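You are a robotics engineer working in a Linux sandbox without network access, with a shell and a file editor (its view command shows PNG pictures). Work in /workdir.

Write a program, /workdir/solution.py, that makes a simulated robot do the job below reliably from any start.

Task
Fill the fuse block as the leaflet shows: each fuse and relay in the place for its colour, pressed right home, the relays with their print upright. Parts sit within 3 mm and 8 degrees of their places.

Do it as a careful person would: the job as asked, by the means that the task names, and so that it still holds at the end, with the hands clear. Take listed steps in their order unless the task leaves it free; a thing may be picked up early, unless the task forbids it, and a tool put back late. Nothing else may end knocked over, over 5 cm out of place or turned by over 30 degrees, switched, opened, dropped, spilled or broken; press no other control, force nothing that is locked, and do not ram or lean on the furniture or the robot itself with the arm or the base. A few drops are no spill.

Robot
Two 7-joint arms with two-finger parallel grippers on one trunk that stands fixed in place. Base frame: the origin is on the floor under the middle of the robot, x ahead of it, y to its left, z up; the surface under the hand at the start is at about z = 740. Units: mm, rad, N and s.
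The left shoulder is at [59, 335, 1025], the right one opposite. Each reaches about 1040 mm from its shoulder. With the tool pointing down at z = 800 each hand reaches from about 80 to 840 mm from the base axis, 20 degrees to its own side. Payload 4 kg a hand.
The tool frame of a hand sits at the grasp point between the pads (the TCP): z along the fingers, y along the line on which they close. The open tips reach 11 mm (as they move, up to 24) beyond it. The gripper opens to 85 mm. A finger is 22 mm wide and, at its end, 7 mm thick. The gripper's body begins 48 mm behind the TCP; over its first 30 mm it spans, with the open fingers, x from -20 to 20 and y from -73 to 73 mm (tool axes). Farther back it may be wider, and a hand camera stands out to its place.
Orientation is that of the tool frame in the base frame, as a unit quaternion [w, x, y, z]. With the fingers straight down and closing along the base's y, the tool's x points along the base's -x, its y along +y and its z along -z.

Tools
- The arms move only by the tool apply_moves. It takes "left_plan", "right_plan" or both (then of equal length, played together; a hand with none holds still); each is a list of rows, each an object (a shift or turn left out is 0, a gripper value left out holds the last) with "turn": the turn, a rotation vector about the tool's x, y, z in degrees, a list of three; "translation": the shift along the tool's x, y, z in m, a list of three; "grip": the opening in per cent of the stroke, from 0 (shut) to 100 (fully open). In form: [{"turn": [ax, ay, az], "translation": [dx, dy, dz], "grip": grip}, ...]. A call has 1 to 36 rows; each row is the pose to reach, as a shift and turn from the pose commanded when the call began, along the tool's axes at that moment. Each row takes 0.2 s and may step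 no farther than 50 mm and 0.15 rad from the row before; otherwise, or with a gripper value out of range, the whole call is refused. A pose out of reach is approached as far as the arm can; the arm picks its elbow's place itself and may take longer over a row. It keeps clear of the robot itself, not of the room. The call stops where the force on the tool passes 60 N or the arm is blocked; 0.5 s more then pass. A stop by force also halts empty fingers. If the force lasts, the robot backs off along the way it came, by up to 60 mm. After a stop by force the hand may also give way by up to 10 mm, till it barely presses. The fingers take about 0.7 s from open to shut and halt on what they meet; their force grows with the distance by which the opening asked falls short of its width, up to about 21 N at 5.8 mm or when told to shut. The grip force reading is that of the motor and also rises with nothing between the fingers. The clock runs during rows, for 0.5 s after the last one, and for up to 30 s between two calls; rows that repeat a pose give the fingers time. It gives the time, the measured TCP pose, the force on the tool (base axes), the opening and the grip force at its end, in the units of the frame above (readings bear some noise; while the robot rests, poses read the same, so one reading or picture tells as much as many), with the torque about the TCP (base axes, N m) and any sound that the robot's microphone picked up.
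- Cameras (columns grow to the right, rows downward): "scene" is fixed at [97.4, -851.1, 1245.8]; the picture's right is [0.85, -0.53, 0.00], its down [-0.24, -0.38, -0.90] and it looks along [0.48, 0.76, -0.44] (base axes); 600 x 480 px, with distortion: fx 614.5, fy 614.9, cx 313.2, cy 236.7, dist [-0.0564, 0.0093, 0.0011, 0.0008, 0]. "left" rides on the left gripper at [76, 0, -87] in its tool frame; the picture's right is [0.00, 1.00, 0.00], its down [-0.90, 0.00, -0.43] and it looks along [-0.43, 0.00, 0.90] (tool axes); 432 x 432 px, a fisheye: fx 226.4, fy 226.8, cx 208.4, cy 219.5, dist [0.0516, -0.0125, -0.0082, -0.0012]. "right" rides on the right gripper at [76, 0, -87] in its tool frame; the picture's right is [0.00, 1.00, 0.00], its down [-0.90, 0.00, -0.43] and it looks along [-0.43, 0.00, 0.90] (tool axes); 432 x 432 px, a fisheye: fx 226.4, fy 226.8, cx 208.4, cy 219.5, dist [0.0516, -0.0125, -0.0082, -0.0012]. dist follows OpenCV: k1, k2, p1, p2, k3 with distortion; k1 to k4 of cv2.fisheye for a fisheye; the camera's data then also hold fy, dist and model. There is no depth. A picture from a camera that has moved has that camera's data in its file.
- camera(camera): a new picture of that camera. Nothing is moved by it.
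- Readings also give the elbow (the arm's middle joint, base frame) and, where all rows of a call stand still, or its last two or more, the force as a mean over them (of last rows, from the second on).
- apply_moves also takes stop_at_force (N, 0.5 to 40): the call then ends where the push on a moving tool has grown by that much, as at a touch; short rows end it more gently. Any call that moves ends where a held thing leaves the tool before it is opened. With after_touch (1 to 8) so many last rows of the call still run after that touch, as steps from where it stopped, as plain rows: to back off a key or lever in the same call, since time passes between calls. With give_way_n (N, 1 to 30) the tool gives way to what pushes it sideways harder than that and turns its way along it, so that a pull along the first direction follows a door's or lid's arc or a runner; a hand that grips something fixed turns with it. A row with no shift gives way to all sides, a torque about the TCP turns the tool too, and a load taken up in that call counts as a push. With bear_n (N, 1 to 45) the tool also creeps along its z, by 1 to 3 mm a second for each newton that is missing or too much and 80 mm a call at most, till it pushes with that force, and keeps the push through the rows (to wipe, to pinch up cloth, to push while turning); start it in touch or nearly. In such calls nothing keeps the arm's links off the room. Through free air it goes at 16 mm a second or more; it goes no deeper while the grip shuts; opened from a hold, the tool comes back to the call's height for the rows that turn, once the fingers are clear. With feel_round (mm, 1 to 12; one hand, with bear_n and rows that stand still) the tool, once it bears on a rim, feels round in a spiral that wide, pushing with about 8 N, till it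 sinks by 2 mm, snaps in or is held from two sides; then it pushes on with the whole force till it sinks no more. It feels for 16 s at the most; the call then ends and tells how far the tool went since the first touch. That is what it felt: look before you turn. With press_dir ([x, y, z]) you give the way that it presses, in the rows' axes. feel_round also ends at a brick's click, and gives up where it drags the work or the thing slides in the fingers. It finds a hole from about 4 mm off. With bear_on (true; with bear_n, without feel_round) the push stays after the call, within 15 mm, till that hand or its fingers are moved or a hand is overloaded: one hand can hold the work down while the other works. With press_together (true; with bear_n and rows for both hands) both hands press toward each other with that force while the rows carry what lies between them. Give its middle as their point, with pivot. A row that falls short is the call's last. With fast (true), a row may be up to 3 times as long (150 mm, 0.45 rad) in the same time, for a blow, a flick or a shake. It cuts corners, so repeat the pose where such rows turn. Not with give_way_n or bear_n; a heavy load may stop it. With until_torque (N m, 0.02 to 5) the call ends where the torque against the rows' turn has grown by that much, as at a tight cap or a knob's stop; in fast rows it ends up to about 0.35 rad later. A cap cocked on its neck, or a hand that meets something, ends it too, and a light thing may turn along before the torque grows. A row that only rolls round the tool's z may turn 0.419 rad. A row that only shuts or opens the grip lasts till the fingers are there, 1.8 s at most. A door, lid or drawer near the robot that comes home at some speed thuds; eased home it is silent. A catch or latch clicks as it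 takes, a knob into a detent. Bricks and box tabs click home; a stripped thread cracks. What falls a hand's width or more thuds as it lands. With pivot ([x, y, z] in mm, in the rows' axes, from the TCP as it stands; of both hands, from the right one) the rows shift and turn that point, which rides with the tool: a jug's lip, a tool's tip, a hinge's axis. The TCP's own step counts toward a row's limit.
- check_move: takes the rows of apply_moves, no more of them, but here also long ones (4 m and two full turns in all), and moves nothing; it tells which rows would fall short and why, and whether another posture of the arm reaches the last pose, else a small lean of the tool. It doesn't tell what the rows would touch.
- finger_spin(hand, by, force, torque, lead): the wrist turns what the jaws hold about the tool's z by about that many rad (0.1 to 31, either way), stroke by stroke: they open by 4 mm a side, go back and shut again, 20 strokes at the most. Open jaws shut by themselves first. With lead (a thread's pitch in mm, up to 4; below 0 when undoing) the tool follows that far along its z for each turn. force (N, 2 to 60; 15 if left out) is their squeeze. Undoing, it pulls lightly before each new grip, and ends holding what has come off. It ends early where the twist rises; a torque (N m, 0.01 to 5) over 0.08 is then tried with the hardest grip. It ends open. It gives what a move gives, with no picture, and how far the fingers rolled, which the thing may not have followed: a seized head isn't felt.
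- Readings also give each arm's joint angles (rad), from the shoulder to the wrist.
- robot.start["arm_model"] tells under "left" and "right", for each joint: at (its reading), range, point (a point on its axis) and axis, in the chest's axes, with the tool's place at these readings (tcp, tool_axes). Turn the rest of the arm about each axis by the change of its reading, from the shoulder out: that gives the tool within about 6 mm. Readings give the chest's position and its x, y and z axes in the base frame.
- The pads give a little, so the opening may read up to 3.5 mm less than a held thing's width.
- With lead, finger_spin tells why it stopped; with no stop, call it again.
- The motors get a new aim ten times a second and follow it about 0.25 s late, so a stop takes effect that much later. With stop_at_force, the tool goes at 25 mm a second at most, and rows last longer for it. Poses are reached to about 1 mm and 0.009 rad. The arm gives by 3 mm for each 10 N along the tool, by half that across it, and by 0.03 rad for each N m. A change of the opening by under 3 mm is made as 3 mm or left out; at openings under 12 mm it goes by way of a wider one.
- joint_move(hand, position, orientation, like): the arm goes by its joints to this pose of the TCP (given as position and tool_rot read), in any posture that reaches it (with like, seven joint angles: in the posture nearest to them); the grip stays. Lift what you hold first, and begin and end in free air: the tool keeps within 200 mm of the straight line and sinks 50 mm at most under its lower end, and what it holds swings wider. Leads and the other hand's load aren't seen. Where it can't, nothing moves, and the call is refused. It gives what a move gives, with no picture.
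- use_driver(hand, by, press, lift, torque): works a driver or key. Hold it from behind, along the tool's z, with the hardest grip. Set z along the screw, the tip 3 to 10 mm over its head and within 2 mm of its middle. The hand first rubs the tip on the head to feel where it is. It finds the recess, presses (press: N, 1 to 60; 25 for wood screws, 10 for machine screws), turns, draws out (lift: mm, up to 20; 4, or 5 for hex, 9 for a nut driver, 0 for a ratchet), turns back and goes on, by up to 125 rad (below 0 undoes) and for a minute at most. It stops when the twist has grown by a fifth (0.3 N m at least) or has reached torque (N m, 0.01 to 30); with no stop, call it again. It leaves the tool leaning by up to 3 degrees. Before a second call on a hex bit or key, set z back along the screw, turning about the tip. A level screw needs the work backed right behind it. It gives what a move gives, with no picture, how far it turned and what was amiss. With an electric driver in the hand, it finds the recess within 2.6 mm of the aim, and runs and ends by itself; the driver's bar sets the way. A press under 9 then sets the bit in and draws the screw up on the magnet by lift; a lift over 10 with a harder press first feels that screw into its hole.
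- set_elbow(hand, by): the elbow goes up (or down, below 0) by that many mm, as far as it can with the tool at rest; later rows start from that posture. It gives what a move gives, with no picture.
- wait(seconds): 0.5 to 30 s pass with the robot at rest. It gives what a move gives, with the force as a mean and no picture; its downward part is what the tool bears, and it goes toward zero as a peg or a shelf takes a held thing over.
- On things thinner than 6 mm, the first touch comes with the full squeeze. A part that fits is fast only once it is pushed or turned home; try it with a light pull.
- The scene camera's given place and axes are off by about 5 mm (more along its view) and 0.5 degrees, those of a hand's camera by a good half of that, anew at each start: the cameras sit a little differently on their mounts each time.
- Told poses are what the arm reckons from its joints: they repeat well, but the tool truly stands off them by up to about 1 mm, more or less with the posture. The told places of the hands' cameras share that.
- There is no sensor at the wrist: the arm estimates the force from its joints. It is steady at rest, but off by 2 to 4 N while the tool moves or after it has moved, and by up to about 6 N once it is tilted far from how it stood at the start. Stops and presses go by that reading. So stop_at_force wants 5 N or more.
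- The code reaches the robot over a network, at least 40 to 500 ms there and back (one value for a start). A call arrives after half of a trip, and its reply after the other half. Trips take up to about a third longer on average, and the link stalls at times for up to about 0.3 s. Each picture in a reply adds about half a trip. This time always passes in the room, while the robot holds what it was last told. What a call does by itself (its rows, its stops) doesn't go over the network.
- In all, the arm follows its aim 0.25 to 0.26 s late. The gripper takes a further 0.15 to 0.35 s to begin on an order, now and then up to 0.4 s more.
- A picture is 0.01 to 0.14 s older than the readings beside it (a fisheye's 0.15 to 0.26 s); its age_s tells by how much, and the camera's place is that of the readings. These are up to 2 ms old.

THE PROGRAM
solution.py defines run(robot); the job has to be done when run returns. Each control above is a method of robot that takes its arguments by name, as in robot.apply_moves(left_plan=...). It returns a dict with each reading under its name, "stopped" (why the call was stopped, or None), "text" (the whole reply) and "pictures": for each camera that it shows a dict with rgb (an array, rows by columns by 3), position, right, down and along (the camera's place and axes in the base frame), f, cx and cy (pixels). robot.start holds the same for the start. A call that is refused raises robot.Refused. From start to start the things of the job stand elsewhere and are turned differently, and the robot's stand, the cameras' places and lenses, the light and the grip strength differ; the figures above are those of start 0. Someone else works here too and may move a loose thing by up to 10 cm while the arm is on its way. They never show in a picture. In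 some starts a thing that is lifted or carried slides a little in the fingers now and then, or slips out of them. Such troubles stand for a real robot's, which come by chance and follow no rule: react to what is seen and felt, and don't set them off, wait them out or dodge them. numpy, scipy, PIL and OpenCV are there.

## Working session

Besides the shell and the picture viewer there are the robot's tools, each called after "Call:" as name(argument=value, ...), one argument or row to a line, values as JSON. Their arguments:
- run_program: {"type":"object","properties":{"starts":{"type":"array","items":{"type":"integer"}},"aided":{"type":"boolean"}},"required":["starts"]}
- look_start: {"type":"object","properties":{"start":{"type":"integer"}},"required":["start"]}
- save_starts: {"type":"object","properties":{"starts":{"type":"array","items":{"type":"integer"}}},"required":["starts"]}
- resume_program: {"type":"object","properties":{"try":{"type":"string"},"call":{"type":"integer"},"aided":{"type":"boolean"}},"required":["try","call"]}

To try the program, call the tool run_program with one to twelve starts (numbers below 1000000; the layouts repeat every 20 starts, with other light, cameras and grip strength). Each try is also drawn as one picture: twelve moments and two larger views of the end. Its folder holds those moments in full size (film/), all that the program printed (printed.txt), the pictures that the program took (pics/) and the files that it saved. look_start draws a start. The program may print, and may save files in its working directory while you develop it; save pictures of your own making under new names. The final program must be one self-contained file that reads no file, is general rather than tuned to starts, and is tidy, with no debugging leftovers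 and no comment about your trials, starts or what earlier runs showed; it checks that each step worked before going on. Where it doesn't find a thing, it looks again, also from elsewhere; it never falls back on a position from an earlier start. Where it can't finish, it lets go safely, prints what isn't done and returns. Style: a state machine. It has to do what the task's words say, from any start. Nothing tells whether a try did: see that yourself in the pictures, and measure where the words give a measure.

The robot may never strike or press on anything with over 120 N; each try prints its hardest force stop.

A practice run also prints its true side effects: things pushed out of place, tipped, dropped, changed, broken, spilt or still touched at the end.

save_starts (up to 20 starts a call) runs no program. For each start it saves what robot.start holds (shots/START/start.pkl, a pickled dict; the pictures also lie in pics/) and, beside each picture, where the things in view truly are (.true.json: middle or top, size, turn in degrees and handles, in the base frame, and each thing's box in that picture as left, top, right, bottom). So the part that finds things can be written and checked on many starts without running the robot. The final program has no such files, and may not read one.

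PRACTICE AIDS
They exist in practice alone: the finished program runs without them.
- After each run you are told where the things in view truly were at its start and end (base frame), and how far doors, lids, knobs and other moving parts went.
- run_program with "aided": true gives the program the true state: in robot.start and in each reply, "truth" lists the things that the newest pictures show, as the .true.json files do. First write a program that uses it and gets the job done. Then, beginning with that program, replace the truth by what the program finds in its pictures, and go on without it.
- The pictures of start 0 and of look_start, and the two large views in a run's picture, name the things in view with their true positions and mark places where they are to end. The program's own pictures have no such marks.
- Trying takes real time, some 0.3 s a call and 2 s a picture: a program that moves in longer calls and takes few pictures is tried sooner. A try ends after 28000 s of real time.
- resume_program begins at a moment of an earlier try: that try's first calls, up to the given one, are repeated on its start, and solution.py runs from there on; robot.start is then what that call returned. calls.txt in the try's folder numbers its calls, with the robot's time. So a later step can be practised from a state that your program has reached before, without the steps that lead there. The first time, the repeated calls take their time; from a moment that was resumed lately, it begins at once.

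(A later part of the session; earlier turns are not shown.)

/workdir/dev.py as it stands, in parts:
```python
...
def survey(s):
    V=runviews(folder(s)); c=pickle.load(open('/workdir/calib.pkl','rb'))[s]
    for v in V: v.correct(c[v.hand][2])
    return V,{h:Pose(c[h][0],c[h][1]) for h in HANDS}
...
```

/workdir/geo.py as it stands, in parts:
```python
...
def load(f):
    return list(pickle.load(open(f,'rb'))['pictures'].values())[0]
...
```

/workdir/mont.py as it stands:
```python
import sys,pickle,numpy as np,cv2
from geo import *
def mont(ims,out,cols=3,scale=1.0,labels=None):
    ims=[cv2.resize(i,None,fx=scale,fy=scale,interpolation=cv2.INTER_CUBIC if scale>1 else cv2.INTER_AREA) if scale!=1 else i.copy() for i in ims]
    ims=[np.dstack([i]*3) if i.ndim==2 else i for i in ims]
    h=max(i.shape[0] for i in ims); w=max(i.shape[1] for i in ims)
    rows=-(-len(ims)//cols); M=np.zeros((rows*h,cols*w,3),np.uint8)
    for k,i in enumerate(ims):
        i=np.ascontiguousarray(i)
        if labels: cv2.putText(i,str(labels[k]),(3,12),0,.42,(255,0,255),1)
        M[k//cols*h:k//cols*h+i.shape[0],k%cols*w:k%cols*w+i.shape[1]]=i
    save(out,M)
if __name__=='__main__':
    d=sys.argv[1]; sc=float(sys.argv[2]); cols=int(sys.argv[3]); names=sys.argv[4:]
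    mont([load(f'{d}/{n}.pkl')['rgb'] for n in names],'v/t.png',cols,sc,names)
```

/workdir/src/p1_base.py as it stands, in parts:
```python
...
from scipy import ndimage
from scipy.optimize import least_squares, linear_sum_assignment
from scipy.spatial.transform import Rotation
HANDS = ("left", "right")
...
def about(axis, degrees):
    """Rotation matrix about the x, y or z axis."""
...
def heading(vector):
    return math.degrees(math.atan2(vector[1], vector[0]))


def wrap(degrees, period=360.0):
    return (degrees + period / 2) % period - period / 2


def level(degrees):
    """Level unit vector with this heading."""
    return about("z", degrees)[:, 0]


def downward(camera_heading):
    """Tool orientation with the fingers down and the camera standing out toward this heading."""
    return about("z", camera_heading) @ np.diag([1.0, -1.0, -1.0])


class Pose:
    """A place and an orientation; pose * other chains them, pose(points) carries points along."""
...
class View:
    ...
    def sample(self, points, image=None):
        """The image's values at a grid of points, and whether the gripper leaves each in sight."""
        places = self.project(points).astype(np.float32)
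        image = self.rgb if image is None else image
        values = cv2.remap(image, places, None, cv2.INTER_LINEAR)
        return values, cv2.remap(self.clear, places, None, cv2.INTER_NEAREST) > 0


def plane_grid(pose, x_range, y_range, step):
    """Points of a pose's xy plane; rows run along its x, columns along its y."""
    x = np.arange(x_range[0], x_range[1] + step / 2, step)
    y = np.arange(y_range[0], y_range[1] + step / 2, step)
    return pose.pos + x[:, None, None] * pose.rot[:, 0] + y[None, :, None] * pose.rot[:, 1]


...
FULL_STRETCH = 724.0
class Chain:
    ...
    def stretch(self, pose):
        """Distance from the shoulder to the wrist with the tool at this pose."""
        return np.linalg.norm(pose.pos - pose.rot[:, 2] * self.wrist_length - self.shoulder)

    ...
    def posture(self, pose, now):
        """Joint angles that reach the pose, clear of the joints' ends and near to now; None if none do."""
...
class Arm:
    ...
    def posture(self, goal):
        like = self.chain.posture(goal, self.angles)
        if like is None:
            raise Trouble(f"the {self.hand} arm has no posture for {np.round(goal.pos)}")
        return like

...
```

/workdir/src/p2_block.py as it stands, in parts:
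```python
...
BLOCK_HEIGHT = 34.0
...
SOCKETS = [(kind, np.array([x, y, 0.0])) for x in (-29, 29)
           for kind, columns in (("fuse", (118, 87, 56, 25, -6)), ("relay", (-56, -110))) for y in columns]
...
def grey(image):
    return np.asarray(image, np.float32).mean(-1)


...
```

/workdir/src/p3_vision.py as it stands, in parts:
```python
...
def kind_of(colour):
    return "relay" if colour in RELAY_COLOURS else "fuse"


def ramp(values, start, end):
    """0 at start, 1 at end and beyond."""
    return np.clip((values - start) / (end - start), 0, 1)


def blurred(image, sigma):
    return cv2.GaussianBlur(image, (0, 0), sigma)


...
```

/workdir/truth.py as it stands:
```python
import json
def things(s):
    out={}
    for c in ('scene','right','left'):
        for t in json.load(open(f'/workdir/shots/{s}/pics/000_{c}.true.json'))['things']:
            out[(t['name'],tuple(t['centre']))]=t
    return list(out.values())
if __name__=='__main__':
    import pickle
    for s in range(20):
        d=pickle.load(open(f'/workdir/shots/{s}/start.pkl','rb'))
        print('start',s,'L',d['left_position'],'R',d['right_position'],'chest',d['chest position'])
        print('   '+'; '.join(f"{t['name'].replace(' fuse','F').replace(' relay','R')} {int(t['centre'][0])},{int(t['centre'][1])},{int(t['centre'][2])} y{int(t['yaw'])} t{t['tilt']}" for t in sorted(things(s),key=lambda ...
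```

View /workdir/v/t.png

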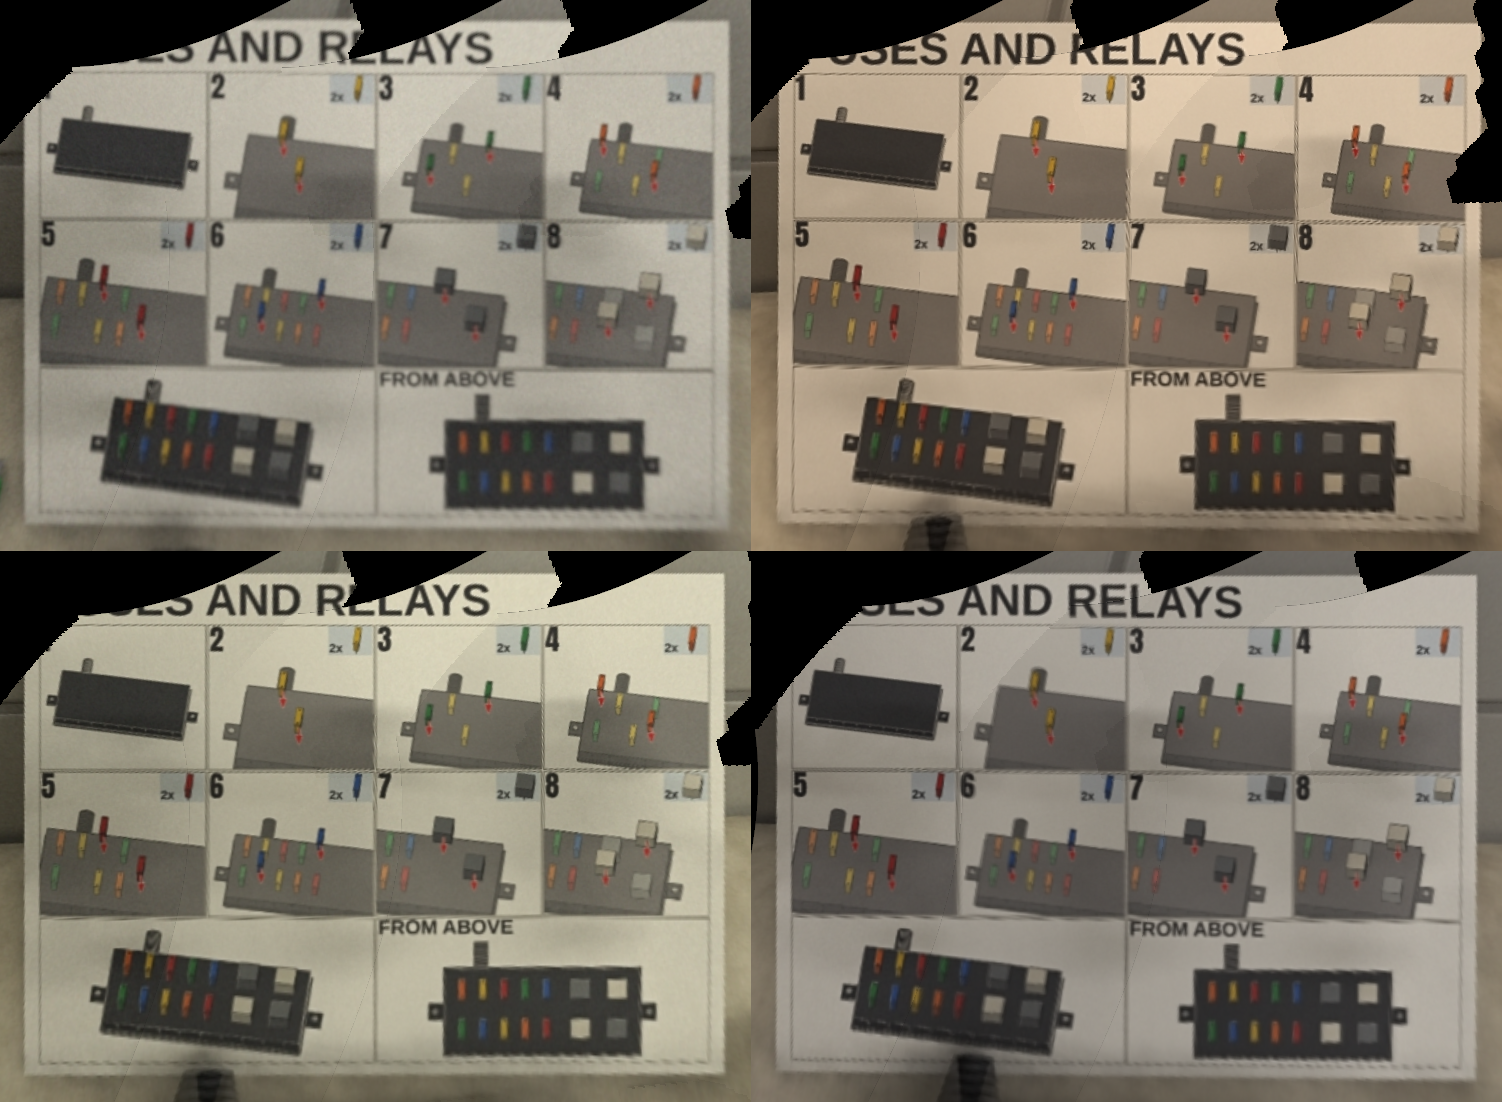

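```bash
cd /workdir && cat > src/p4_leaflet.py <<'E'


# ------------------------------------------------------------------ the leaflet

# The sheet's frame lies in the middle of its foot line, with x up the slope and y to the left.
SHEET_SLOPE = 60.0
PLAN_MARKS = [(43.1 + 0.413 * x, -101.2 + 0.413 * y) for _, (x, y, _) in SOCKETS]
STEP_ICONS = [(267, y) for y in (10.5, -90.5, -191.5)] + [(178, y) for y in (111.5, 10.5, -90.5, -191.5)]
COLOURS = (*FUSE_HUES, *RELAY_COLOURS)


def mosaic(views, points):
    """The views blended on a grid of points, each point mostly as the nearest camera shows it."""
    total, weights = 0.0, 1e-9
    for view in views:
        image, seen = view.sample(points)
        weight = (seen * (150 / np.linalg.norm(points - view.camera.pos, axis=-1)) ** 8)[..., None]
        total, weights = total + image * weight, weights + weight
    return (total / weights).astype(np.float32)


def draw_sheet(step):
    """Brightness of the sheet's lower part: two dark pictures of the block under a row of steps."""
    x, y, _ = plane_grid(Pose(), (8, 188), (-204, 204), step).transpose(2, 0, 1)
    image = np.ones(x.shape, np.float32)
    image[(np.abs(x - 124) < 26) & (np.abs((y - 3) % 101 - 54) < 44)] = 0.6
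    image[(np.abs(x - 41.9) < 26.7) & (np.abs(y + 101.1) < 59.7)] = 0.2
    image[(np.abs(x - 49.5 - 0.13 * (y - 101)) < 25) & (np.abs(y - 101 + 0.14 * (x - 49.5)) < 60)] = 0.2
    return blurred(image, 0.8)


def find_leaflet(views, block):
    """Pose of the leaflet's sheet, which stands behind the block; None if it isn't seen."""
    def sheet_at(x, y, yaw):
        return block * Pose([x, y, -BLOCK_HEIGHT], about("z", yaw) @ about("y", -SHEET_SLOPE))

    def likeness(values, step, reach=0):
        points = plane_grid(sheet_at(*values), (8, 188), (-204 - reach, 204 + reach), step)
        return cv2.matchTemplate(grey(mosaic(views, points)), draw_sheet(step), cv2.TM_CCOEFF_NORMED)[0]

    guesses = [(scores.max(), x, 4 * scores.argmax() - 140, yaw)
               for x, yaw in itertools.product(range(70, 211, 10), range(-12, 13, 4))
               for scores in [likeness((x, 0, yaw), 4, 140)]]
    start = np.array(max(guesses)[1:], float)
    fit = minimize(lambda values: -likeness(values, 2)[0], start, method="Nelder-Mead",
                   options={"initial_simplex": start + np.vstack([np.zeros(3), np.diag([4, 4, 2])]), "xatol": 0.1})
    return sheet_at(*fit.x) if -fit.fun > 0.65 else None


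def read_marks(views, sheet, marks, colours):
    """Which of the colours each printed mark has, each colour used once; None if that isn't clear."""
    paper = np.median(mosaic(views, plane_grid(sheet, (20, 75), (-30, 20), 3.0)), (0, 1))
    costs = []
    for x, y in marks:
        patch = mosaic(views, plane_grid(sheet, (x - 4, x + 4), (y - 4, y + 4), 0.5)).reshape(-1, 3) / paper
        strongest = patch[np.argsort(np.ptp(patch, axis=1) / (patch.max(1) + 0.2))[-len(patch) // 4:]].mean(0)
        hue, saturation, _ = cv2.cvtColor(strongest[None, None], cv2.COLOR_RGB2HSV)[0, 0]
        vivid = ramp(saturation, 0.15, 0.35)
        costs.append([abs(wrap(hue - FUSE_HUES[colour])) + 60 * (1 - vivid) if colour in FUSE_HUES
                      else 60 * vivid + 30 * abs(np.median(patch) - (colour == "white")) for colour in colours])
    rows, columns = linear_sum_assignment(costs)
    return [colours[n] for n in columns] if np.array(costs)[rows, columns].max() < 30 else None


def read_leaflet(views, sheet):
    """The sockets to fill, as (number, colour) in the order of the steps; None if it can't be read."""
    plan = read_marks(views, sheet, PLAN_MARKS, 2 * COLOURS)
    steps = read_marks(views, sheet, STEP_ICONS, COLOURS)
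    if not plan or not steps or any(kind_of(colour) != kind for colour, (kind, _) in zip(plan, SOCKETS)):
        return None
    return sorted(enumerate(plan), key=lambda job: steps.index(job[1]))
E
sed -i 's/from scipy.optimize import least_squares, linear_sum_assignment/from scipy.optimize import least_squares, linear_sum_assignment, minimize/' src/p1_base.py
cat > t8.py <<'E'
from dev import *
import scipy.optimize as so
_l=linear_sum_assignment
def linear_sum_assignment(c):
    r,k=_l(c); print('    ',np.round(np.array(c)[r,k])); return r,k
import dev; dev.linear_sum_assignment=linear_sum_assignment
_m=minimize
def mm(*a,**k):
    f=_m(*a,**k); print('   ncc',round(-f.fun,2),f.x,f.nfev); return f
dev.minimize=mm
ref=None
for s in map(int,sys.argv[1:]):
    V,B=survey(s); t0=time.time()
    sh=find_leaflet(V[3:6],B['right']); jobs=read_leaflet(V[3:6],sh)
    t=[t for t in things(s) if 'leaf' in t['name']]
    ref=ref or jobs
    print(s,round(time.time()-t0,1),sh.pos+98*level(heading(sh.rot[:,0])),t and (t[0]['centre'],t[0]['yaw']),jobs==ref)
print(ref)
E
export OMP_NUM_THREADS=1 OPENBLAS_NUM_THREADS=1; python3 t8.py $(seq 0 9) > v/a.txt 2>&1 & python3 t8.py $(seq 10 19) > v/b.txt 2>&1; wait; cat v/a.txt v/b.txt
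```

```text
   ncc 0.82 [ 96.43 -20.08  -0.92] 57
     [ 2.  3.  5.  5.  2.  3. 15.  6.  5.  2.  1.  3. 16.  3.]
     [ 5.  6.  5.  2.  3. 13.  3.]
0 1.9 [ 724.15 -141.77  740.  ] ([724.0, -142.0, 873.0], -91.0) True
   ncc 0.77 [95.92 38.78 -2.56] 67
     [ 0.  3.  6.  6.  3.  5. 14.  6.  5.  2.  1.  3. 14.  4.]
     [ 6.  1.  5.  1.  3. 14.  7.]
1 1.6 [722.83  15.73 740.  ] [] True
   ncc 0.85 [102.75 -38.08  -3.1 ] 64
     [ 4.  3.  7.  6.  3.  3. 15.  7.  6.  3.  2.  3. 16.  3.]
     [ 6.  1.  7.  2.  2. 14.  1.]
2 1.7 [729.93 -61.89 740.  ] [] True
   ncc 0.84 [103.55  10.87   2.07] 66
     [ 4.  3.  6.  6.  2.  4. 15.  6.  6.  2.  0.  2. 14.  4.]
     [ 5.  3.  5.  0.  2. 13.  6.]
3 2.1 [731.18 -53.19 740.  ] [] True
   ncc 0.66 [105.64  54.22  -2.66] 70
     [11.  3.  6.  7.  4.  6. 14.  7.  5.  3. 11.  3. 13.  5.]
     [ 5. 46.  6.  1.  2. 13.  7.]
4 1.6 [784.09 -69.85 740.  ] [] False
   ncc 0.84 [116.56 -28.65   0.1 ] 58
     [ 1.  2.  6.  6.  2.  2. 16.  6.  6.  2.  0.  2. 15.  3.]
     [ 5.  1.  5.  0.  1. 14.  1.]
5 1.6 [692.84 -47.97 740.  ] [] True
   ncc 0.84 [102.31  -1.23   1.02] 49
     [ 0.  3.  5.  5.  2.  4. 15.  6.  5.  2.  0.  2. 15.  3.]
     [ 5.  1.  5.  1.  2. 15.  4.]
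6 1.6 [680.35 -18.5  740.  ] ([680.0, -20.0, 873.0], -89.0) True
   ncc 0.84 [105.99  -0.83   0.2 ] 59
     [ 0.  2.  6.  5.  1.  6. 13.  6.  6.  1.  0.  3. 13.  6.]
     [ 5.  2.  4.  0.  2. 14.  7.]
7 1.9 [781.2   31.89 740.  ] [] True
   ncc 0.74 [96.07 52.51 -4.52] 65
     [ 2.  3.  5.  6.  3.  5. 14.  6.  5.  3.  0.  2. 15.  3.]
     [ 5.  2.  5.  0.  2. 13. 10.]
8 2.2 [771.31 -73.87 740.  ] [] True
   ncc 0.82 [ 96.42 -12.81  -0.38] 57
     [ 1.  2.  5.  5.  3.  3. 15.  5.  4.  3.  1.  3. 16.  3.]
     [ 4.  1.  4.  1.  2. 17.  2.]
9 1.9 [824.62  17.58 740.  ] [] True
[(2, 'yellow'), (8, 'yellow'), (0, 'green'), (10, 'green'), (3, 'orange'), (7, 'orange'), (4, 'red'), (9, 'red'), (1, 'blue'), (11, 'blue'), (6, 'grey'), (12, 'grey'), (5, 'white'), (13, 'white')]
   ncc 0.84 [106.8   -0.99   0.01] 63
     [ 3.  3.  5.  5.  2.  4. 15.  5.  4.  2.  0.  3. 15.  4.]
     [ 5.  3.  4.  0.  2. 14.  4.]
10 2.2 [783.15 -69.01 740.  ] ([784.0, -70.0, 873.0], -90.0) True
   ncc 0.83 [114.36   7.35  -0.17] 55
     [ 2.  3.  6.  6.  2.  3. 16.  6.  6.  3.  1.  3. 14.  4.]
     [ 6. 13.  5.  2.  2. 13.  4.]
11 1.5 [740.45 -11.95 740.  ] [] True
   ncc 0.84 [113.87 -20.83   1.03] 52
     [ 0.  2.  6.  5.  3.  4. 14.  6.  5.  2.  0.  3. 14.  4.]
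     [ 5. 13.  6.  2.  1. 12.  4.]
12 1.6 [ 790.48 -139.54  740.  ] [] True
   ncc 0.82 [100.87  -5.1   -2.56] 54
     [ 1.  3.  5.  5.  3.  4. 15.  5.  5.  2.  2.  3. 15.  3.]
     [ 6.  2.  4.  0.  3. 13.  4.]
13 1.7 [777.82  69.51 740.  ] [] True
   ncc 0.62 [105.01  63.99  -3.67] 55
Traceback (most recent call last):
  File "/workdir/t8.py", line 14, in <module>
    sh=find_leaflet(V[3:6],B['right']); jobs=read_leaflet(V[3:6],sh)
                                             ~~~~~~~~~~~~^^^^^^^^^^^
  File "<string>", line 884, in read_leaflet
  File "<string>", line 869, in read_marks
  File "<string>", line 185, in plane_grid
AttributeError: 'NoneType' object has no attribute 'pos'
```

```bash
cd /workdir && python3 - <<'E'
s=open('src/p4_leaflet.py').read()
s=s.replace('''    """The views blended on a grid of points, each point mostly as the nearest camera shows it."""
    total, weights = 0.0, 1e-9
''','''    """The views blended on a grid of points, each mostly as the nearest camera shows it; plain where none does."""
    weights = 1e-9
    total = weights * np.median(views[0].rgb[views[0].clear > 0])
''')
open('src/p4_leaflet.py','w').write(s)
E
cat > t8.py <<'E'
from dev import *
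import dev
_m=minimize
def mm(*a,**k):
    f=_m(*a,**k); print('   ncc',round(-f.fun,2),f.x,end=''); return f
dev.minimize=mm
for s in map(int,sys.argv[1:]):
    V,B=survey(s); t0=time.time()
    find_leaflet(V[0:3]+V[6:8],B['right'])
    sh=find_leaflet(V[0:8],B['right']); jobs=sh and read_leaflet(V[3:6],sh)
    print(s,round(time.time()-t0,1),jobs and ''.join(c[0] for n,c in jobs),jobs and [n for n,c in jobs])
E
export OMP_NUM_THREADS=1 OPENBLAS_NUM_THREADS=1; python3 t8.py $(seq 0 9) > v/a.txt 2>&1 & python3 t8.py $(seq 10 19) > v/b.txt 2>&1; wait; cat v/a.txt v/b.txt
```

```text
   ncc 0.7 [ 96.07 -20.21  -0.45]   ncc 0.81 [ 96.44 -19.39  -0.81]0 10.0 yyggoorrbbggww [2, 8, 0, 10, 3, 7, 4, 9, 1, 11, 6, 12, 5, 13]
   ncc 0.71 [95.64 39.83 -1.98]   ncc 0.82 [96.1  40.84 -2.4 ]1 8.7 yyggoorrbbggww [2, 8, 0, 10, 3, 7, 4, 9, 1, 11, 6, 12, 5, 13]
   ncc 0.73 [104.31 -38.23  -2.67]   ncc 0.85 [103.34 -38.25  -2.99]2 9.6 yyggoorrbbggww [2, 8, 0, 10, 3, 7, 4, 9, 1, 11, 6, 12, 5, 13]
   ncc 0.72 [103.3   11.98   2.31]   ncc 0.83 [103.62  11.25   2.02]3 8.7 yyggoorrbbggww [2, 8, 0, 10, 3, 7, 4, 9, 1, 11, 6, 12, 5, 13]
   ncc 0.72 [105.14  57.82  -2.02]   ncc 0.83 [105.96  58.19  -2.47]4 10.0 yyggoorrbbggww [2, 8, 0, 10, 3, 7, 4, 9, 1, 11, 6, 12, 5, 13]
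   ncc 0.75 [117.57 -30.2    0.49]   ncc 0.84 [117.19 -29.24   0.24]5 9.7 yyggoorrbbggww [2, 8, 0, 10, 3, 7, 4, 9, 1, 11, 6, 12, 5, 13]
   ncc 0.76 [101.79  -2.01   1.44]   ncc 0.84 [102.67  -1.49   1.11]6 10.1 yyggoorrbbggww [2, 8, 0, 10, 3, 7, 4, 9, 1, 11, 6, 12, 5, 13]
   ncc 0.78 [106.28  -0.18   0.45]   ncc 0.85 [106.12  -0.49   0.23]7 9.4 yyggoorrbbggww [2, 8, 0, 10, 3, 7, 4, 9, 1, 11, 6, 12, 5, 13]
   ncc 0.71 [96.14 54.25 -3.94]   ncc 0.81 [96.47 54.35 -4.18]8 9.0 yyggoorrbbggww [2, 8, 0, 10, 3, 7, 4, 9, 1, 11, 6, 12, 5, 13]
   ncc 0.74 [ 96.99 -12.61   0.16]   ncc 0.83 [ 96.76 -12.81  -0.29]9 9.3 yyggoorrbbggww [2, 8, 0, 10, 3, 7, 4, 9, 1, 11, 6, 12, 5, 13]
   ncc 0.73 [105.86   0.07   0.55]   ncc 0.84 [106.81  -0.73   0.09]10 8.0 yyggoorrbbggww [2, 8, 0, 10, 3, 7, 4, 9, 1, 11, 6, 12, 5, 13]
   ncc 0.74 [113.97   6.48   0.19]   ncc 0.83 [114.51   7.53  -0.17]11 8.4 yyggoorrbbggww [2, 8, 0, 10, 3, 7, 4, 9, 1, 11, 6, 12, 5, 13]
   ncc 0.67 [113.75 -21.84   1.45]   ncc 0.83 [114.02 -20.94   1.15]12 9.3 yyggoorrbbggww [2, 8, 0, 10, 3, 7, 4, 9, 1, 11, 6, 12, 5, 13]
   ncc 0.72 [100.51  -5.96  -2.37]   ncc 0.82 [101.    -5.24  -2.52]13 7.9 yyggoorrbbggww [2, 8, 0, 10, 3, 7, 4, 9, 1, 11, 6, 12, 5, 13]
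   ncc 0.71 [104.14  66.61  -2.55]   ncc 0.82 [105.21  66.87  -3.34]14 9.1 yyggoorrbbggww [2, 8, 0, 10, 3, 7, 4, 9, 1, 11, 6, 12, 5, 13]
   ncc 0.73 [ 89.77 -20.44  -4.19]   ncc 0.82 [ 89.93 -19.41  -4.32]15 9.0 yyggoorrbbggww [2, 8, 0, 10, 3, 7, 4, 9, 1, 11, 6, 12, 5, 13]
   ncc 0.71 [94.67 -8.57 -2.39]   ncc 0.8 [94.9  -6.83 -2.63]16 8.1 yyggoorrbbggww [2, 8, 0, 10, 3, 7, 4, 9, 1, 11, 6, 12, 5, 13]
   ncc 0.72 [96.97 -0.41  2.17]   ncc 0.8 [96.96  0.01  2.  ]17 9.0 yyggoorrbbggww [2, 8, 0, 10, 3, 7, 4, 9, 1, 11, 6, 12, 5, 13]
   ncc 0.73 [102.76  23.8    2.27]   ncc 0.83 [103.71  23.86   1.97]18 9.2 yyggoorrbbggww [2, 8, 0, 10, 3, 7, 4, 9, 1, 11, 6, 12, 5, 13]
   ncc 0.71 [116.92 -72.7    0.56]   ncc 0.84 [116.79 -73.42   0.29]19 10.1 None None
```

```bash
cd /workdir && sed -i 's/-fit.fun > 0.65/-fit.fun > 0.55/' src/p4_leaflet.py && cat > t9.py <<'E'
from dev import *
C=pickle.load(open('calib.pkl','rb'))
for s in range(20):
    d,arms,_=start(s); b=Pose(*C[s]['left'][:2])
    T=[t for t in things(s) if t['name'].split()[1] in('fuse','relay')]
    def who(p): 
        P=Pose(p,downward(0)); return {3:'B',1:'L',2:'R',0:'-'}[sum(k for k,h in ((1,'left'),(2,'right')) if arms[h].chain.stretch(P)<FULL_STRETCH)]
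    print(s,b.pos[:2].round(),'sockets',''.join(who(b(m)+(0,0,45)) for k,m in SOCKETS),'parts',' '.join(t['name'][0]+who([*t['centre'][:2],790])+('^' if t['tilt']==0 else '') for t in sorted(T,key=lambda t:t['name'].split()[::-1])),
      'max',round(max(min(arms[h].chain.stretch(Pose([*t['centre'][:2],800],downward(0))) for h in HANDS) for t in T)))
d,arms,_=start(0)
print(np.array(d['arm_model']['left']['range']).T)
for p in ([450,-30],[500,-130],[600,-230],[660,-80],[510,20]):
  for h in HANDS:
    for hd in (0,90,-90,180):
        q=arms[h].chain.posture(Pose([*p,820],downward(hd)),arms[h].angles)
        if hd in (180,) or q is None: print(p,h,hd,q)
E
python3 t9.py
```

```text
0 [ 528. -119.] sockets BBBBBBBBBBBBBR parts bL bB gB^ gB oB^ oB rL rL yB^ yB gR gR wR wR max 657
1 [530. -20.] sockets BBBBBBBBBBBBBB parts bL bL gL gB oL^ oB rB rL yL yB gR gB wB wR max 581
2 [529. -21.] sockets BBBBBBBBBBBBBB parts bL^ bL gL gL^ oL^ oB rB^ rL yL yB gR^ gB wB wR max 578
3 [529. -71.] sockets BBBBBBBBBBBBBR parts bL bL gL gL^ oL oB rL rL yB yB gR gR wB wR max 579
4 [ 579. -120.] sockets BBBBBBRBBBBRRR parts bL bB gB gB oL^ oB rB rB yB yB gR gR wR wR max 679
5 [480. -19.] sockets BBBBBBBBBBBBBB parts bL bB gB gL oL oB rB rL yB yB gR gB wB^ wR max 596
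6 [479. -20.] sockets BBBBBBBBBBBBBB parts bL bL gL gL oL^ oB rB rL yB^ yB gB^ gR wB wR max 605
7 [580.  30.] sockets BBBBBBBLBBBBBB parts bL bL^ gL gL oL oB rL rL^ yL yB gR gR wB wR max 641
8 [ 580. -120.] sockets BBBBBBRBBBBBRR parts bL bL gL gB^ oL oB rB rL yB yB gR gR wR wR^ max 631
9 [629.  31.] sockets LBBBBBBLLLBBBR parts bL bL gL gL^ oL^ oL^ rL rL yB yB gR gR wB wR^ max 645
10 [579. -70.] sockets BBBBBBBBBBBBRR parts bL bL^ gL gL oB oB rL rL^ yB^ yB gR gR wB^ wR max 701
11 [530. -21.] sockets BBBBBBBBBBBBBB parts bL bL gL gL^ oL^ oB rL rL yB yB gB gR wB wR max 658
12 [ 580. -119.] sockets BBBBBBRBBBBRRR parts bL bL gB gL oL oB^ rB rL yB yB gR gR^ wB wR max 695
13 [579.  81.] sockets LBBBBBBLLLBBBB parts bL bL gL gL oL^ oL rL rL yL yB gB gB wB wB max 691
14 [479.  81.] sockets BBBBBBBBBBBBBB parts bL bL gL^ gL oL^ oB rB rL yL yB gB gB wB wR max 529
15 [479.  31.] sockets BBBBBBBBBBBBBB parts bL bL gL gL oL oB rB rL yB yB gR gR wB wR max 578
16 [578. -70.] sockets BBBBBBBBBBBBBR parts bL bL gL gL^ oL^ oB^ rB rL yB yB gR gR wR wR^ max 592
17 [529. -70.] sockets BBBBBBBBBBBBBB parts bL bL gL gL^ oL^ oB rB rL^ yB yB gR gR wR wR max 549
18 [ 530. -120.] sockets BBBBBBRBBBBBBR parts bB bB gB gB^ oB oB rB rL yB yB gR gR wB wR max 584
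19 [528.  79.] sockets BBBBBBBLBBBBBB parts bL^ bL gL gL oL oB rL rL^ yL yB gB gB^ wB wB^ max 635
[[-3.05 -2.2  -3.05  0.03 -3.05 -2.04 -3.05]
 [ 3.05  2.2   3.05  2.53  3.05  2.04  3.05]]
[450, -30] left 180 [ 0.74  0.76 -0.    1.51  0.    0.88  2.4 ]
[450, -30] right 180 [ 0.65  0.69 -0.    1.66  0.    0.8   2.49]
[500, -130] left 180 [ 0.81  0.98 -0.    1.01  0.    1.15  2.34]
[500, -130] right 180 [ 0.42  0.67 -0.    1.69  0.    0.78  2.72]
[600, -230] left 0 None
[600, -230] left 90 None
[600, -230] left -90 None
[600, -230] left 180 None
[600, -230] right 180 [ 0.01  0.82 -0.3   1.42  0.27  0.94  2.76]
[660, -80] left 180 [ 0.6   1.37  0.01  0.13 -0.01  1.64  2.54]
[660, -80] right 180 [ 0.39  1.02 -0.    0.93  0.    1.19  2.75]
[510, 20] left 180 [ 0.6   0.79 -0.    1.44  0.    0.91  2.54]
[510, 20] right 180 [ 0.66  0.83 -0.    1.34  0.    0.97  2.48]
```

```bash
cd /workdir && cat e4.py lib0.py | head -120; python3 - <<'E'
import glob,pickle
log=pickle.load(open('/workdir/runs/011_start12/log.pkl','rb'))
for n,k,r in log:
    if r.get('stopped'): print(r['stopped'])
print([ (k,v) for k,v in log[3][2].items() if k not in('truth','text','pictures')])
E
grep -h -o "stopped[^}]*" runs/00*/printed.txt | sort | uniq -c | head; grep -h -i "left the\|slip\|feel\|felt" runs/00*/printed.txt | cut -c1-400 | head
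```

```text
def run(robot):
    b=Bot(robot); A,B='left','right'
    b.go(B,([420,-250,950],DOWN),grip=25)
    u=np.array([math.cos(math.radians(-35)),math.sin(math.radians(-35)),0])
    c=np.array([410,21,0])-6.2*u
    R=Rz(-35+180)@DOWN
    print(R[:,0],u)
    print(robot.check_move(left_plan=[{'turn':[0,0,-145]}])['text'])
    print(robot.check_move(left_plan=[{'turn':[0,0,100]},{'turn':[0,0,215]}])['text'])
    b.go(A,(c+[0,0,880],DOWN),grip=48)
    r=robot.joint_move(hand=A,position=list(c+[0,0,880]),orientation=R2quat(R)); b.last=r; print(r['left_joint angles'],r['time'],b.pose(A)); b.cmd[A]=(c+[0,0,880],R)
    b.go(A,(c+[0,0,790],R),hold=1)
    for i in range(4):
        p,Q=b.pose(A); e=c+[0,0,790]-p
        b.go(A,(b.cmd[A][0]+e,R),hold=1); print('  miss',b.pose(A)[0]-c-[0,0,790])
    b.snap(A,'p0')
    b.go(A,(c+[0,0,755],R),step=3,stop_at_force=6)
    p=b.pose(A)[0]
    b.go(A,(p+[0,0,2],R))
    b.go(A,b.cmd[A],grip=0); b.snap(A,'p1')
    b.go(A,(c+[0,0,860],R)); r=b.snap(A,'p2'); print(tr(r,'yellow'))
    s=math.sqrt(.5)
    RA=np.array([[0,s,-s],[1,0,0],[0,-s,-s]]).T
    RB=np.array([[-1,0,0],[0,s,s],[0,s,-s]]).T
    H=np.array([400,-80,860.])   # body centre
    pA=H-RA[:,2]*19.7
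    r=robot.joint_move(hand=A,position=list(pA),orientation=R2quat(RA)); b.last=r; print(r['left_joint angles'],r['time'],b.pose(A)); b.cmd[A]=(pA,RA)
    pB=H-RB[:,2]*(23.7-4)
    b.go(B,(pB-RB[:,2]*60,RB),hold=1); b.snap(A,'h0a'); b.snap(B,'h0b'); b.snap('scene','h0s')
    b.go(B,(pB-RB[:,2]*22,RB),hold=1); b.snap(B,'h1b')
    b.go(B,(pB,RB),step=5,hold=1,stop_at_force=6); b.snap(A,'h2a'); b.snap(B,'h2b')
    b.go(B,b.cmd[B],grip=0); print(b.last['left_contact_force'])
    b.go(A,b.cmd[A],grip=48)
    b.go(A,(pA-RA[:,2]*30,RA),hold=1); b.snap(A,'h3a'); r=b.snap(B,'h3b'); print(tr(r,'yellow'))
    b.go(A,(pA-RA[:,2]*80+[0,50,0],RA),([400,200,950],RA))
    b.go(B,([501,-64,850],DOWN),([501,-64,818],DOWN),hold=1); r=b.snap(B,'i0'); print(tr(r,'yellow'))
    b.go(B,b.cmd[B],hold=3,bear_n=25,feel_round=4)
    r=b.snap(B,'i1'); print(tr(r,'yellow'))
    b.go(B,b.cmd[B],grip=20)
    b.go(B,([501,-64,870],DOWN),hold=1); r=b.snap(B,'i2'); print(tr(r,'yellow'))
import math, time, pickle
import numpy as np, cv2
from scipy.spatial.transform import Rotation as Rot
np.set_printoptions(precision=2, suppress=True, linewidth=200)
def quat2R(q): return Rot.from_quat([q[1],q[2],q[3],q[0]]).as_matrix()
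def R2quat(R):
    q=Rot.from_matrix(R).as_quat(); return [float(q[3]),float(q[0]),float(q[1]),float(q[2])]
def Rz(d): return Rot.from_euler('z',d,degrees=True).as_matrix()
def Ry(d): return Rot.from_euler('y',d,degrees=True).as_matrix()
def Rx(d): return Rot.from_euler('x',d,degrees=True).as_matrix()
DOWN=np.diag([-1.,1,-1])
class Bot:
    def __init__(s,robot):
        s.r=robot; s.last=robot.start; s.n=0
        s.cmd={h:s.pose(h) for h in ('left','right')}
    def pose(s,h): return np.array(s.last[h+'_position']),quat2R(s.last[h+'_tool_rot'])
    def rows(s,h,way,grip=None,step=40,ang=0.13,hold=0):
        p0,R0=s.cmd[h]; rows=[]; p,R=p0,R0
        for (q,Q) in way:
            q=np.array(q,float)
            rv=Rot.from_matrix(R.T@Q).as_rotvec()
            n=max(1,math.ceil(np.linalg.norm(q-p)/step),math.ceil(np.linalg.norm(rv)/ang))
            for i in range(1,n+1):
                rows.append((p+(q-p)*i/n,R@Rot.from_rotvec(rv*i/n).as_matrix()))
            p,R=q,Q
        return rows+[rows[-1]]*hold
    def play(s,h,rows,grip=None,**kw):
        while rows:
            p0,R0=s.cmd[h]
            plan=[]
            for p,R in rows[:36]:
                r={'translation':(R0.T@(p-p0)/1000).tolist(),'turn':Rot.from_matrix(R0.T@R).as_rotvec(degrees=True).tolist()}
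                if grip is not None: r['grip']=grip
                plan.append(r)
            t=time.time()
            s.last=s.r.apply_moves(**{h+'_plan':plan},**kw)
            L=s.last
            extra={k:v for k,v in L.items() if k not in ('text','truth','pictures','time','stopped') and not k.startswith(('left','right','chest','stopped'))}
            print('mv',h[0],len(plan),'t',L['time'],'p',s.pose(h)[0],'err',s.pose(h)[0]-rows[:36][-1][0],Rot.from_matrix(s.pose(h)[1].T@rows[:36][-1][1]).as_rotvec(degrees=True),'F',L[h+'_contact_force'],'T',L[h+'_ft_torque'],'op',L[h+'_opening'],(L['stopped'] or '')[:90],'q',np.array(L[h+'_joint angles']),extra or '')
            s.cmd[h]=s.pose(h) if (L['stopped'] or 'bear_n' in kw) else rows[:36][-1]
            rows=rows[36:]
            if s.last['stopped']: break
        return s.last
    def go(s,h,*way,grip=None,step=40,hold=0,**kw):
        return s.play(h,s.rows(h,way,step=step,hold=hold),grip,**kw)
    def spin(s,h,deg,grip=None):
        p,R=s.cmd[h]; n=math.ceil(abs(deg)/22)
        return s.play(h,[(p,R@Rz(-deg*i/n)) for i in range(1,n+1)],grip)
    def snap(s,c,name):
        t=time.time()
        r=s.r.camera(camera=c); 
        pickle.dump(r,open(name+'.pkl','wb'))
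        return r
def cam_to_tool(cam,look,up_hint):
    """tool pose for a camera at cam looking along look, picture's down toward up_hint"""
    al=np.array(look,float); al/=np.linalg.norm(al)
    dn=np.array(up_hint,float); dn-=al*(dn@al); dn/=np.linalg.norm(dn)
    ri=np.cross(dn,al)
    C=np.array([[0,1,0],[-0.9035,0,-0.4286],[-0.4286,0,0.9035]]).T
    R=np.array([ri,dn,al]).T@C.T
    R=Rot.from_matrix(R).as_matrix()
    return np.array(cam)-R@np.array([76,0,-87.]),R

def tr(r,name):
    return [(t['name'],t['centre'],t['yaw'],t['tilt']) for t in r.get('truth',[]) if name in t['name']]
stopped in row 8 (right hand): the force on the tool changed by as much as was asked; the commanded pose now lies on the row's line, as far along as the tool got
[('stopped', None), ('time', 10.8), ('left_position', [527.1, 317.5, 1019.1]), ('left_tool_rot', [0.001, -0.001, 1.0, 0.0]), ('left_contact_force', [0.2, 1.0, 0.0]), ('left_ft_torque', [-0.13, -0.06, 0.0]), ('left_opening', 85.1), ('left_finger_force', 0.0), ('left_joint angles', [-0.552, 0.583, -0.993, 1.417, 0.489, 1.4, 2.695]), ('left_elbow', [249.1, 456.1, 1379.0]), ('right_position', [579.9, -197.7, 814.1]), ('right_tool_rot', [-0.003, 0.708, 0.706, 0.001]), ('right_contact_force', [2.9, -2.2, 1.7]), ('right_ft_torque', [0.38, 0.48, 0.1]), ('right_opening', 0.0), ('right_finger_force', 32.4), ('right_joint angles', [0.232, 0.778, -0.019, 1.489, 0.01, 0.876, 1.316]), ('right_elbow', [347.8, -267.0, 1324.9]), ("right joints allow a turn about the tool's z of", [5.236, -2.443]), ('chest position', [0.1, -0.2, 1024.8]), ('chest axes', [[1.0, 0.0, 0.0], [0.0, 1.0, 0.0], [0.0, 0.0, 1.0]])]
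      1 stopped None err [ -0.5   1.6 -16.8] [ 0.46 -0.57 -0.11] F [-1.7, 0.1, -0.5] pics []
      1 stopped None err [ 0.   0.4 -0.6] [-0.14  0.24  0.29] F [-0.5, 0.3, 2.0] pics []
      1 stopped None err [ 0.  -0.1 -0.1] [-0.11  0.    0.  ] F [-1.2, -1.1, 12.0] pics []
      1 stopped None err [ 0.  -0.3  0.1] [0.34 0.11 0.23] F [-2.3, 0.4, 0.3] pics []
      1 stopped None err [ 0.  -0.5 -0.1] [ 0.11  0.23 -0.34] F [-0.3, 0.2, 0.3] pics []
      1 stopped None err [ 0.1  0.7 -0.5] [-0.11  0.   -0.23] F [0.0, -1.1, -0.3] pics []
      1 stopped None err [ 0.1  1.4 -0.5] [0.   0.11 0.  ] F [-1.7, -1.2, -1.2] pics []
      1 stopped None err [ 0.2 -0.9 -0.1] [-0.11  0.34 -0.  ] F [-5.0, 1.7, 25.8] pics []
      1 stopped None err [ 0.3  0.4 -0.1] [ 0.23 -0.23  0.23] F [-1.6, -1.2, 0.7] pics []
      1 stopped None err [ 0.3 -0.5 -0.3] [ 0.    0.   -0.11] F [-0.8, -1.0, -1.1] pics []
```

```bash
cd /workdir && grep -h -a "mv " runs/00*/printed.txt | grep -a -v " None q" | cut -c1-520 | tail -12; grep -h -a "first touch" runs/00*/printed.txt | cut -c1-600 | tail -4; python3 - <<'E'
import glob,pickle
for f in glob.glob('/workdir/runs/00*/i1.pkl')[:1]:
    r=pickle.load(open(f,'rb')); print(r['text'][:1500])
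E
```

```text
mv r 3 t 11.8 p [ 368.4 -388.9  875.6] err [-1.05 -0.08  0.6 ] [ 0.09 -0.07 -0.03] F [-0.7, -0.1, -0.6] T [0.0, -0.06, -0.02] op 27.9  q [-0.13  0.28  0.08  2.18 -0.04  0.68  2.05] 
mv r 8 t 14.1 p [400.  -79.5 870.4] err [ 0.   0.5 -0.6] [-0.02  0.16 -0.03] F [0.1, 0.2, -0.1] T [-0.06, -0.09, 0.06] op 27.9  q [ 0.62  0.48 -0.02  1.85  0.02  0.81  1.17] 
mv r 9 t 17.4 p [400.4 -79.6 871.2] err [0.4 0.4 0.2] [ 0.   -0.16  0.32] F [-0.9, -0.1, 0.6] T [-0.15, -0.24, 0.01] op 27.9  q [ 1.44  0.89  1.4   1.88 -0.94  1.25 -1.29] 
mv l 14 t 20.2 p [412.  162.3 912. ] err [ 12.  122.1  52. ] [53.64 -0.34 -0.84] F [-0.9, -0.5, 0.5] T [0.11, -0.1, 0.15] op 40.5 stopped in row 7 (left hand): the arm was blocked (upper arm on something outside); the co q [-0.8   0.7  -1.12  2.08 -0.01  0.59  3.  ] {'the left upper arm leant on something, up to 44 N': '', 'hardest press of base, trunk or arm so far': '43 N', 'stops so far': 1}
mv l 9 t 22.1 p [410.4 149.1 912.1] err [ 10.4 183.9  52.1] [51.93 -0.5  -2.18] F [0.9, -1.6, 0.0] T [0.3, 0.34, 0.09] op 40.5 stopped in row 2 (left hand): the arm was blocked (upper arm on something outside); the co q [-0.78  0.7  -1.11  2.09 -0.06  0.55  3.05] {'the left upper arm leant on something, up to 65 N': '', 'hardest press of base, trunk or arm so far': '63 N', 'stops so far': 2}
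mv l 36 t 24.5 p [410.3 123.9 912.4] err [  8.41 145.72  42.93] [41.14 -0.45 -3.28] F [1.0, -0.9, -1.4] T [0.02, 0.31, -0.07] op 40.5 stopped in row 4 (left hand): the arm was blocked (upper arm on something outside); the co q [-0.74  0.74 -1.16  2.11  0.01  0.48  2.96] {'the left upper arm leant on something, up to 76 N': '', 'hardest press of base, trunk or arm so far': '74 N', 'stops so far': 3}
mv l 1 t 26.4 p [410.3 123.9 912.5] err [0.  0.  0.1] [0.01 0.15 0.07] F [1.1, -0.8, -1.3] T [0.01, 0.34, -0.08] op 0.0  q [-0.75  0.74 -1.16  2.11  0.01  0.48  2.96] {'hardest press of base, trunk or arm so far': '74 N', 'stops so far': 3}
mv r 1 t 27.6 p [400.8 -80.  870.9] err [ 0.8  0.  -0.1] [ 0.   -0.16  0.32] F [-0.5, 0.1, 0.7] T [-0.05, -0.12, -0.03] op 41.1  q [ 1.44  0.89  1.4   1.88 -0.94  1.25 -1.29] {'heard': 'thud', 'hardest press of base, trunk or arm so far': '74 N', 'stops so far': 3}
mv r 2 t 28.6 p [400.3 -79.9 909.5] err [ 0.3  0.1 -0.5] [-0.16 -0.    0.32] F [-0.8, -0.8, 1.6] T [0.14, -0.2, -0.15] op 40.8  q [ 1.47  0.83  1.45  1.83 -0.86  1.31 -1.35] {'hardest press of base, trunk or arm so far': '74 N', 'stops so far': 3}
mv r 10 t 31.6 p [ 402.  -400.1  949.6] err [ 2.  -0.1 -0.4] [0.08 0.08 0.32] F [-0.5, -0.1, 0.5] T [-0.02, -0.06, -0.02] op 41.1  q [ 0.82  0.53  1.48  1.98 -0.58  1.18 -0.66] {'hardest press of base, trunk or arm so far': '74 N', 'stops so far': 3}
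mv l 25 t 32.5 p [411.1 110.6 912. ] err [-88.9 286.6  90. ] [-41.86   2.46  -3.17] F [0.9, -1.3, -1.2] T [0.06, 0.19, 0.01] op 0.0 stopped in row 2 (left hand): the arm was blocked; the commanded pose is now the measured  q [-0.74  0.79 -1.18  2.12  0.03  0.44  2.95] {'the left upper arm leant on something, up to 49 N': '', 'hardest press of base, trunk or arm so far': '74 N', 'stops so far': 4}
mv l 4 t 45.3 p [413.2  58.7 852.4] err [  2.1 -51.9 -59.6] [0.05 0.15 0.07] F [0.1, -0.2, -0.4] T [0.04, 0.27, 0.06] op 0.0  q [-0.49  0.89 -1.01  2.14  0.09  0.2   2.89] {'the left upper arm leant on something, up to 11 N': '', 'hardest press of base, trunk or arm so far': '74 N', 'stops so far': 4}
mv l 4 t 69.7 p [501.7 -64.2 805.6] err [ -0.6  -6.  -11.4] [-0.34  0.46  0.  ] F [-0.1, -1.6, 0.0] T [0.21, 0.01, 0.07] op 8.7 stopped in row 4 (left hand): it sank and bears again, or is held from two sides; the commanded pose is now the measured one {'the left tool went since the first touch': [-0.4, -5.2, -8.7], 'stopped in row 4 (left hand)': 'it sank and bears again, or is held from two sides; the commanded pose is now the measured one'}
mv r 4 t 48.9 p [499.  -63.7 803.2] err [ -2.    0.3 -14.8] [-0.46  0.57  0.23] F [-0.4, 1.4, 1.3] T [-0.3, -0.17, -0.03] op 8.7 stopped in row 4 (right hand): it sank and bears again, or is held from two sides; the commanded pose is now the measured one {'the right tool went since the first touch': [-1.7, 0.6, -13.4], 'heard': 'snap', 'stopped in row 4 (right hand)': 'it sank and bears again, or is held from two sides; the commanded pose is now the measured one'}
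taken
```

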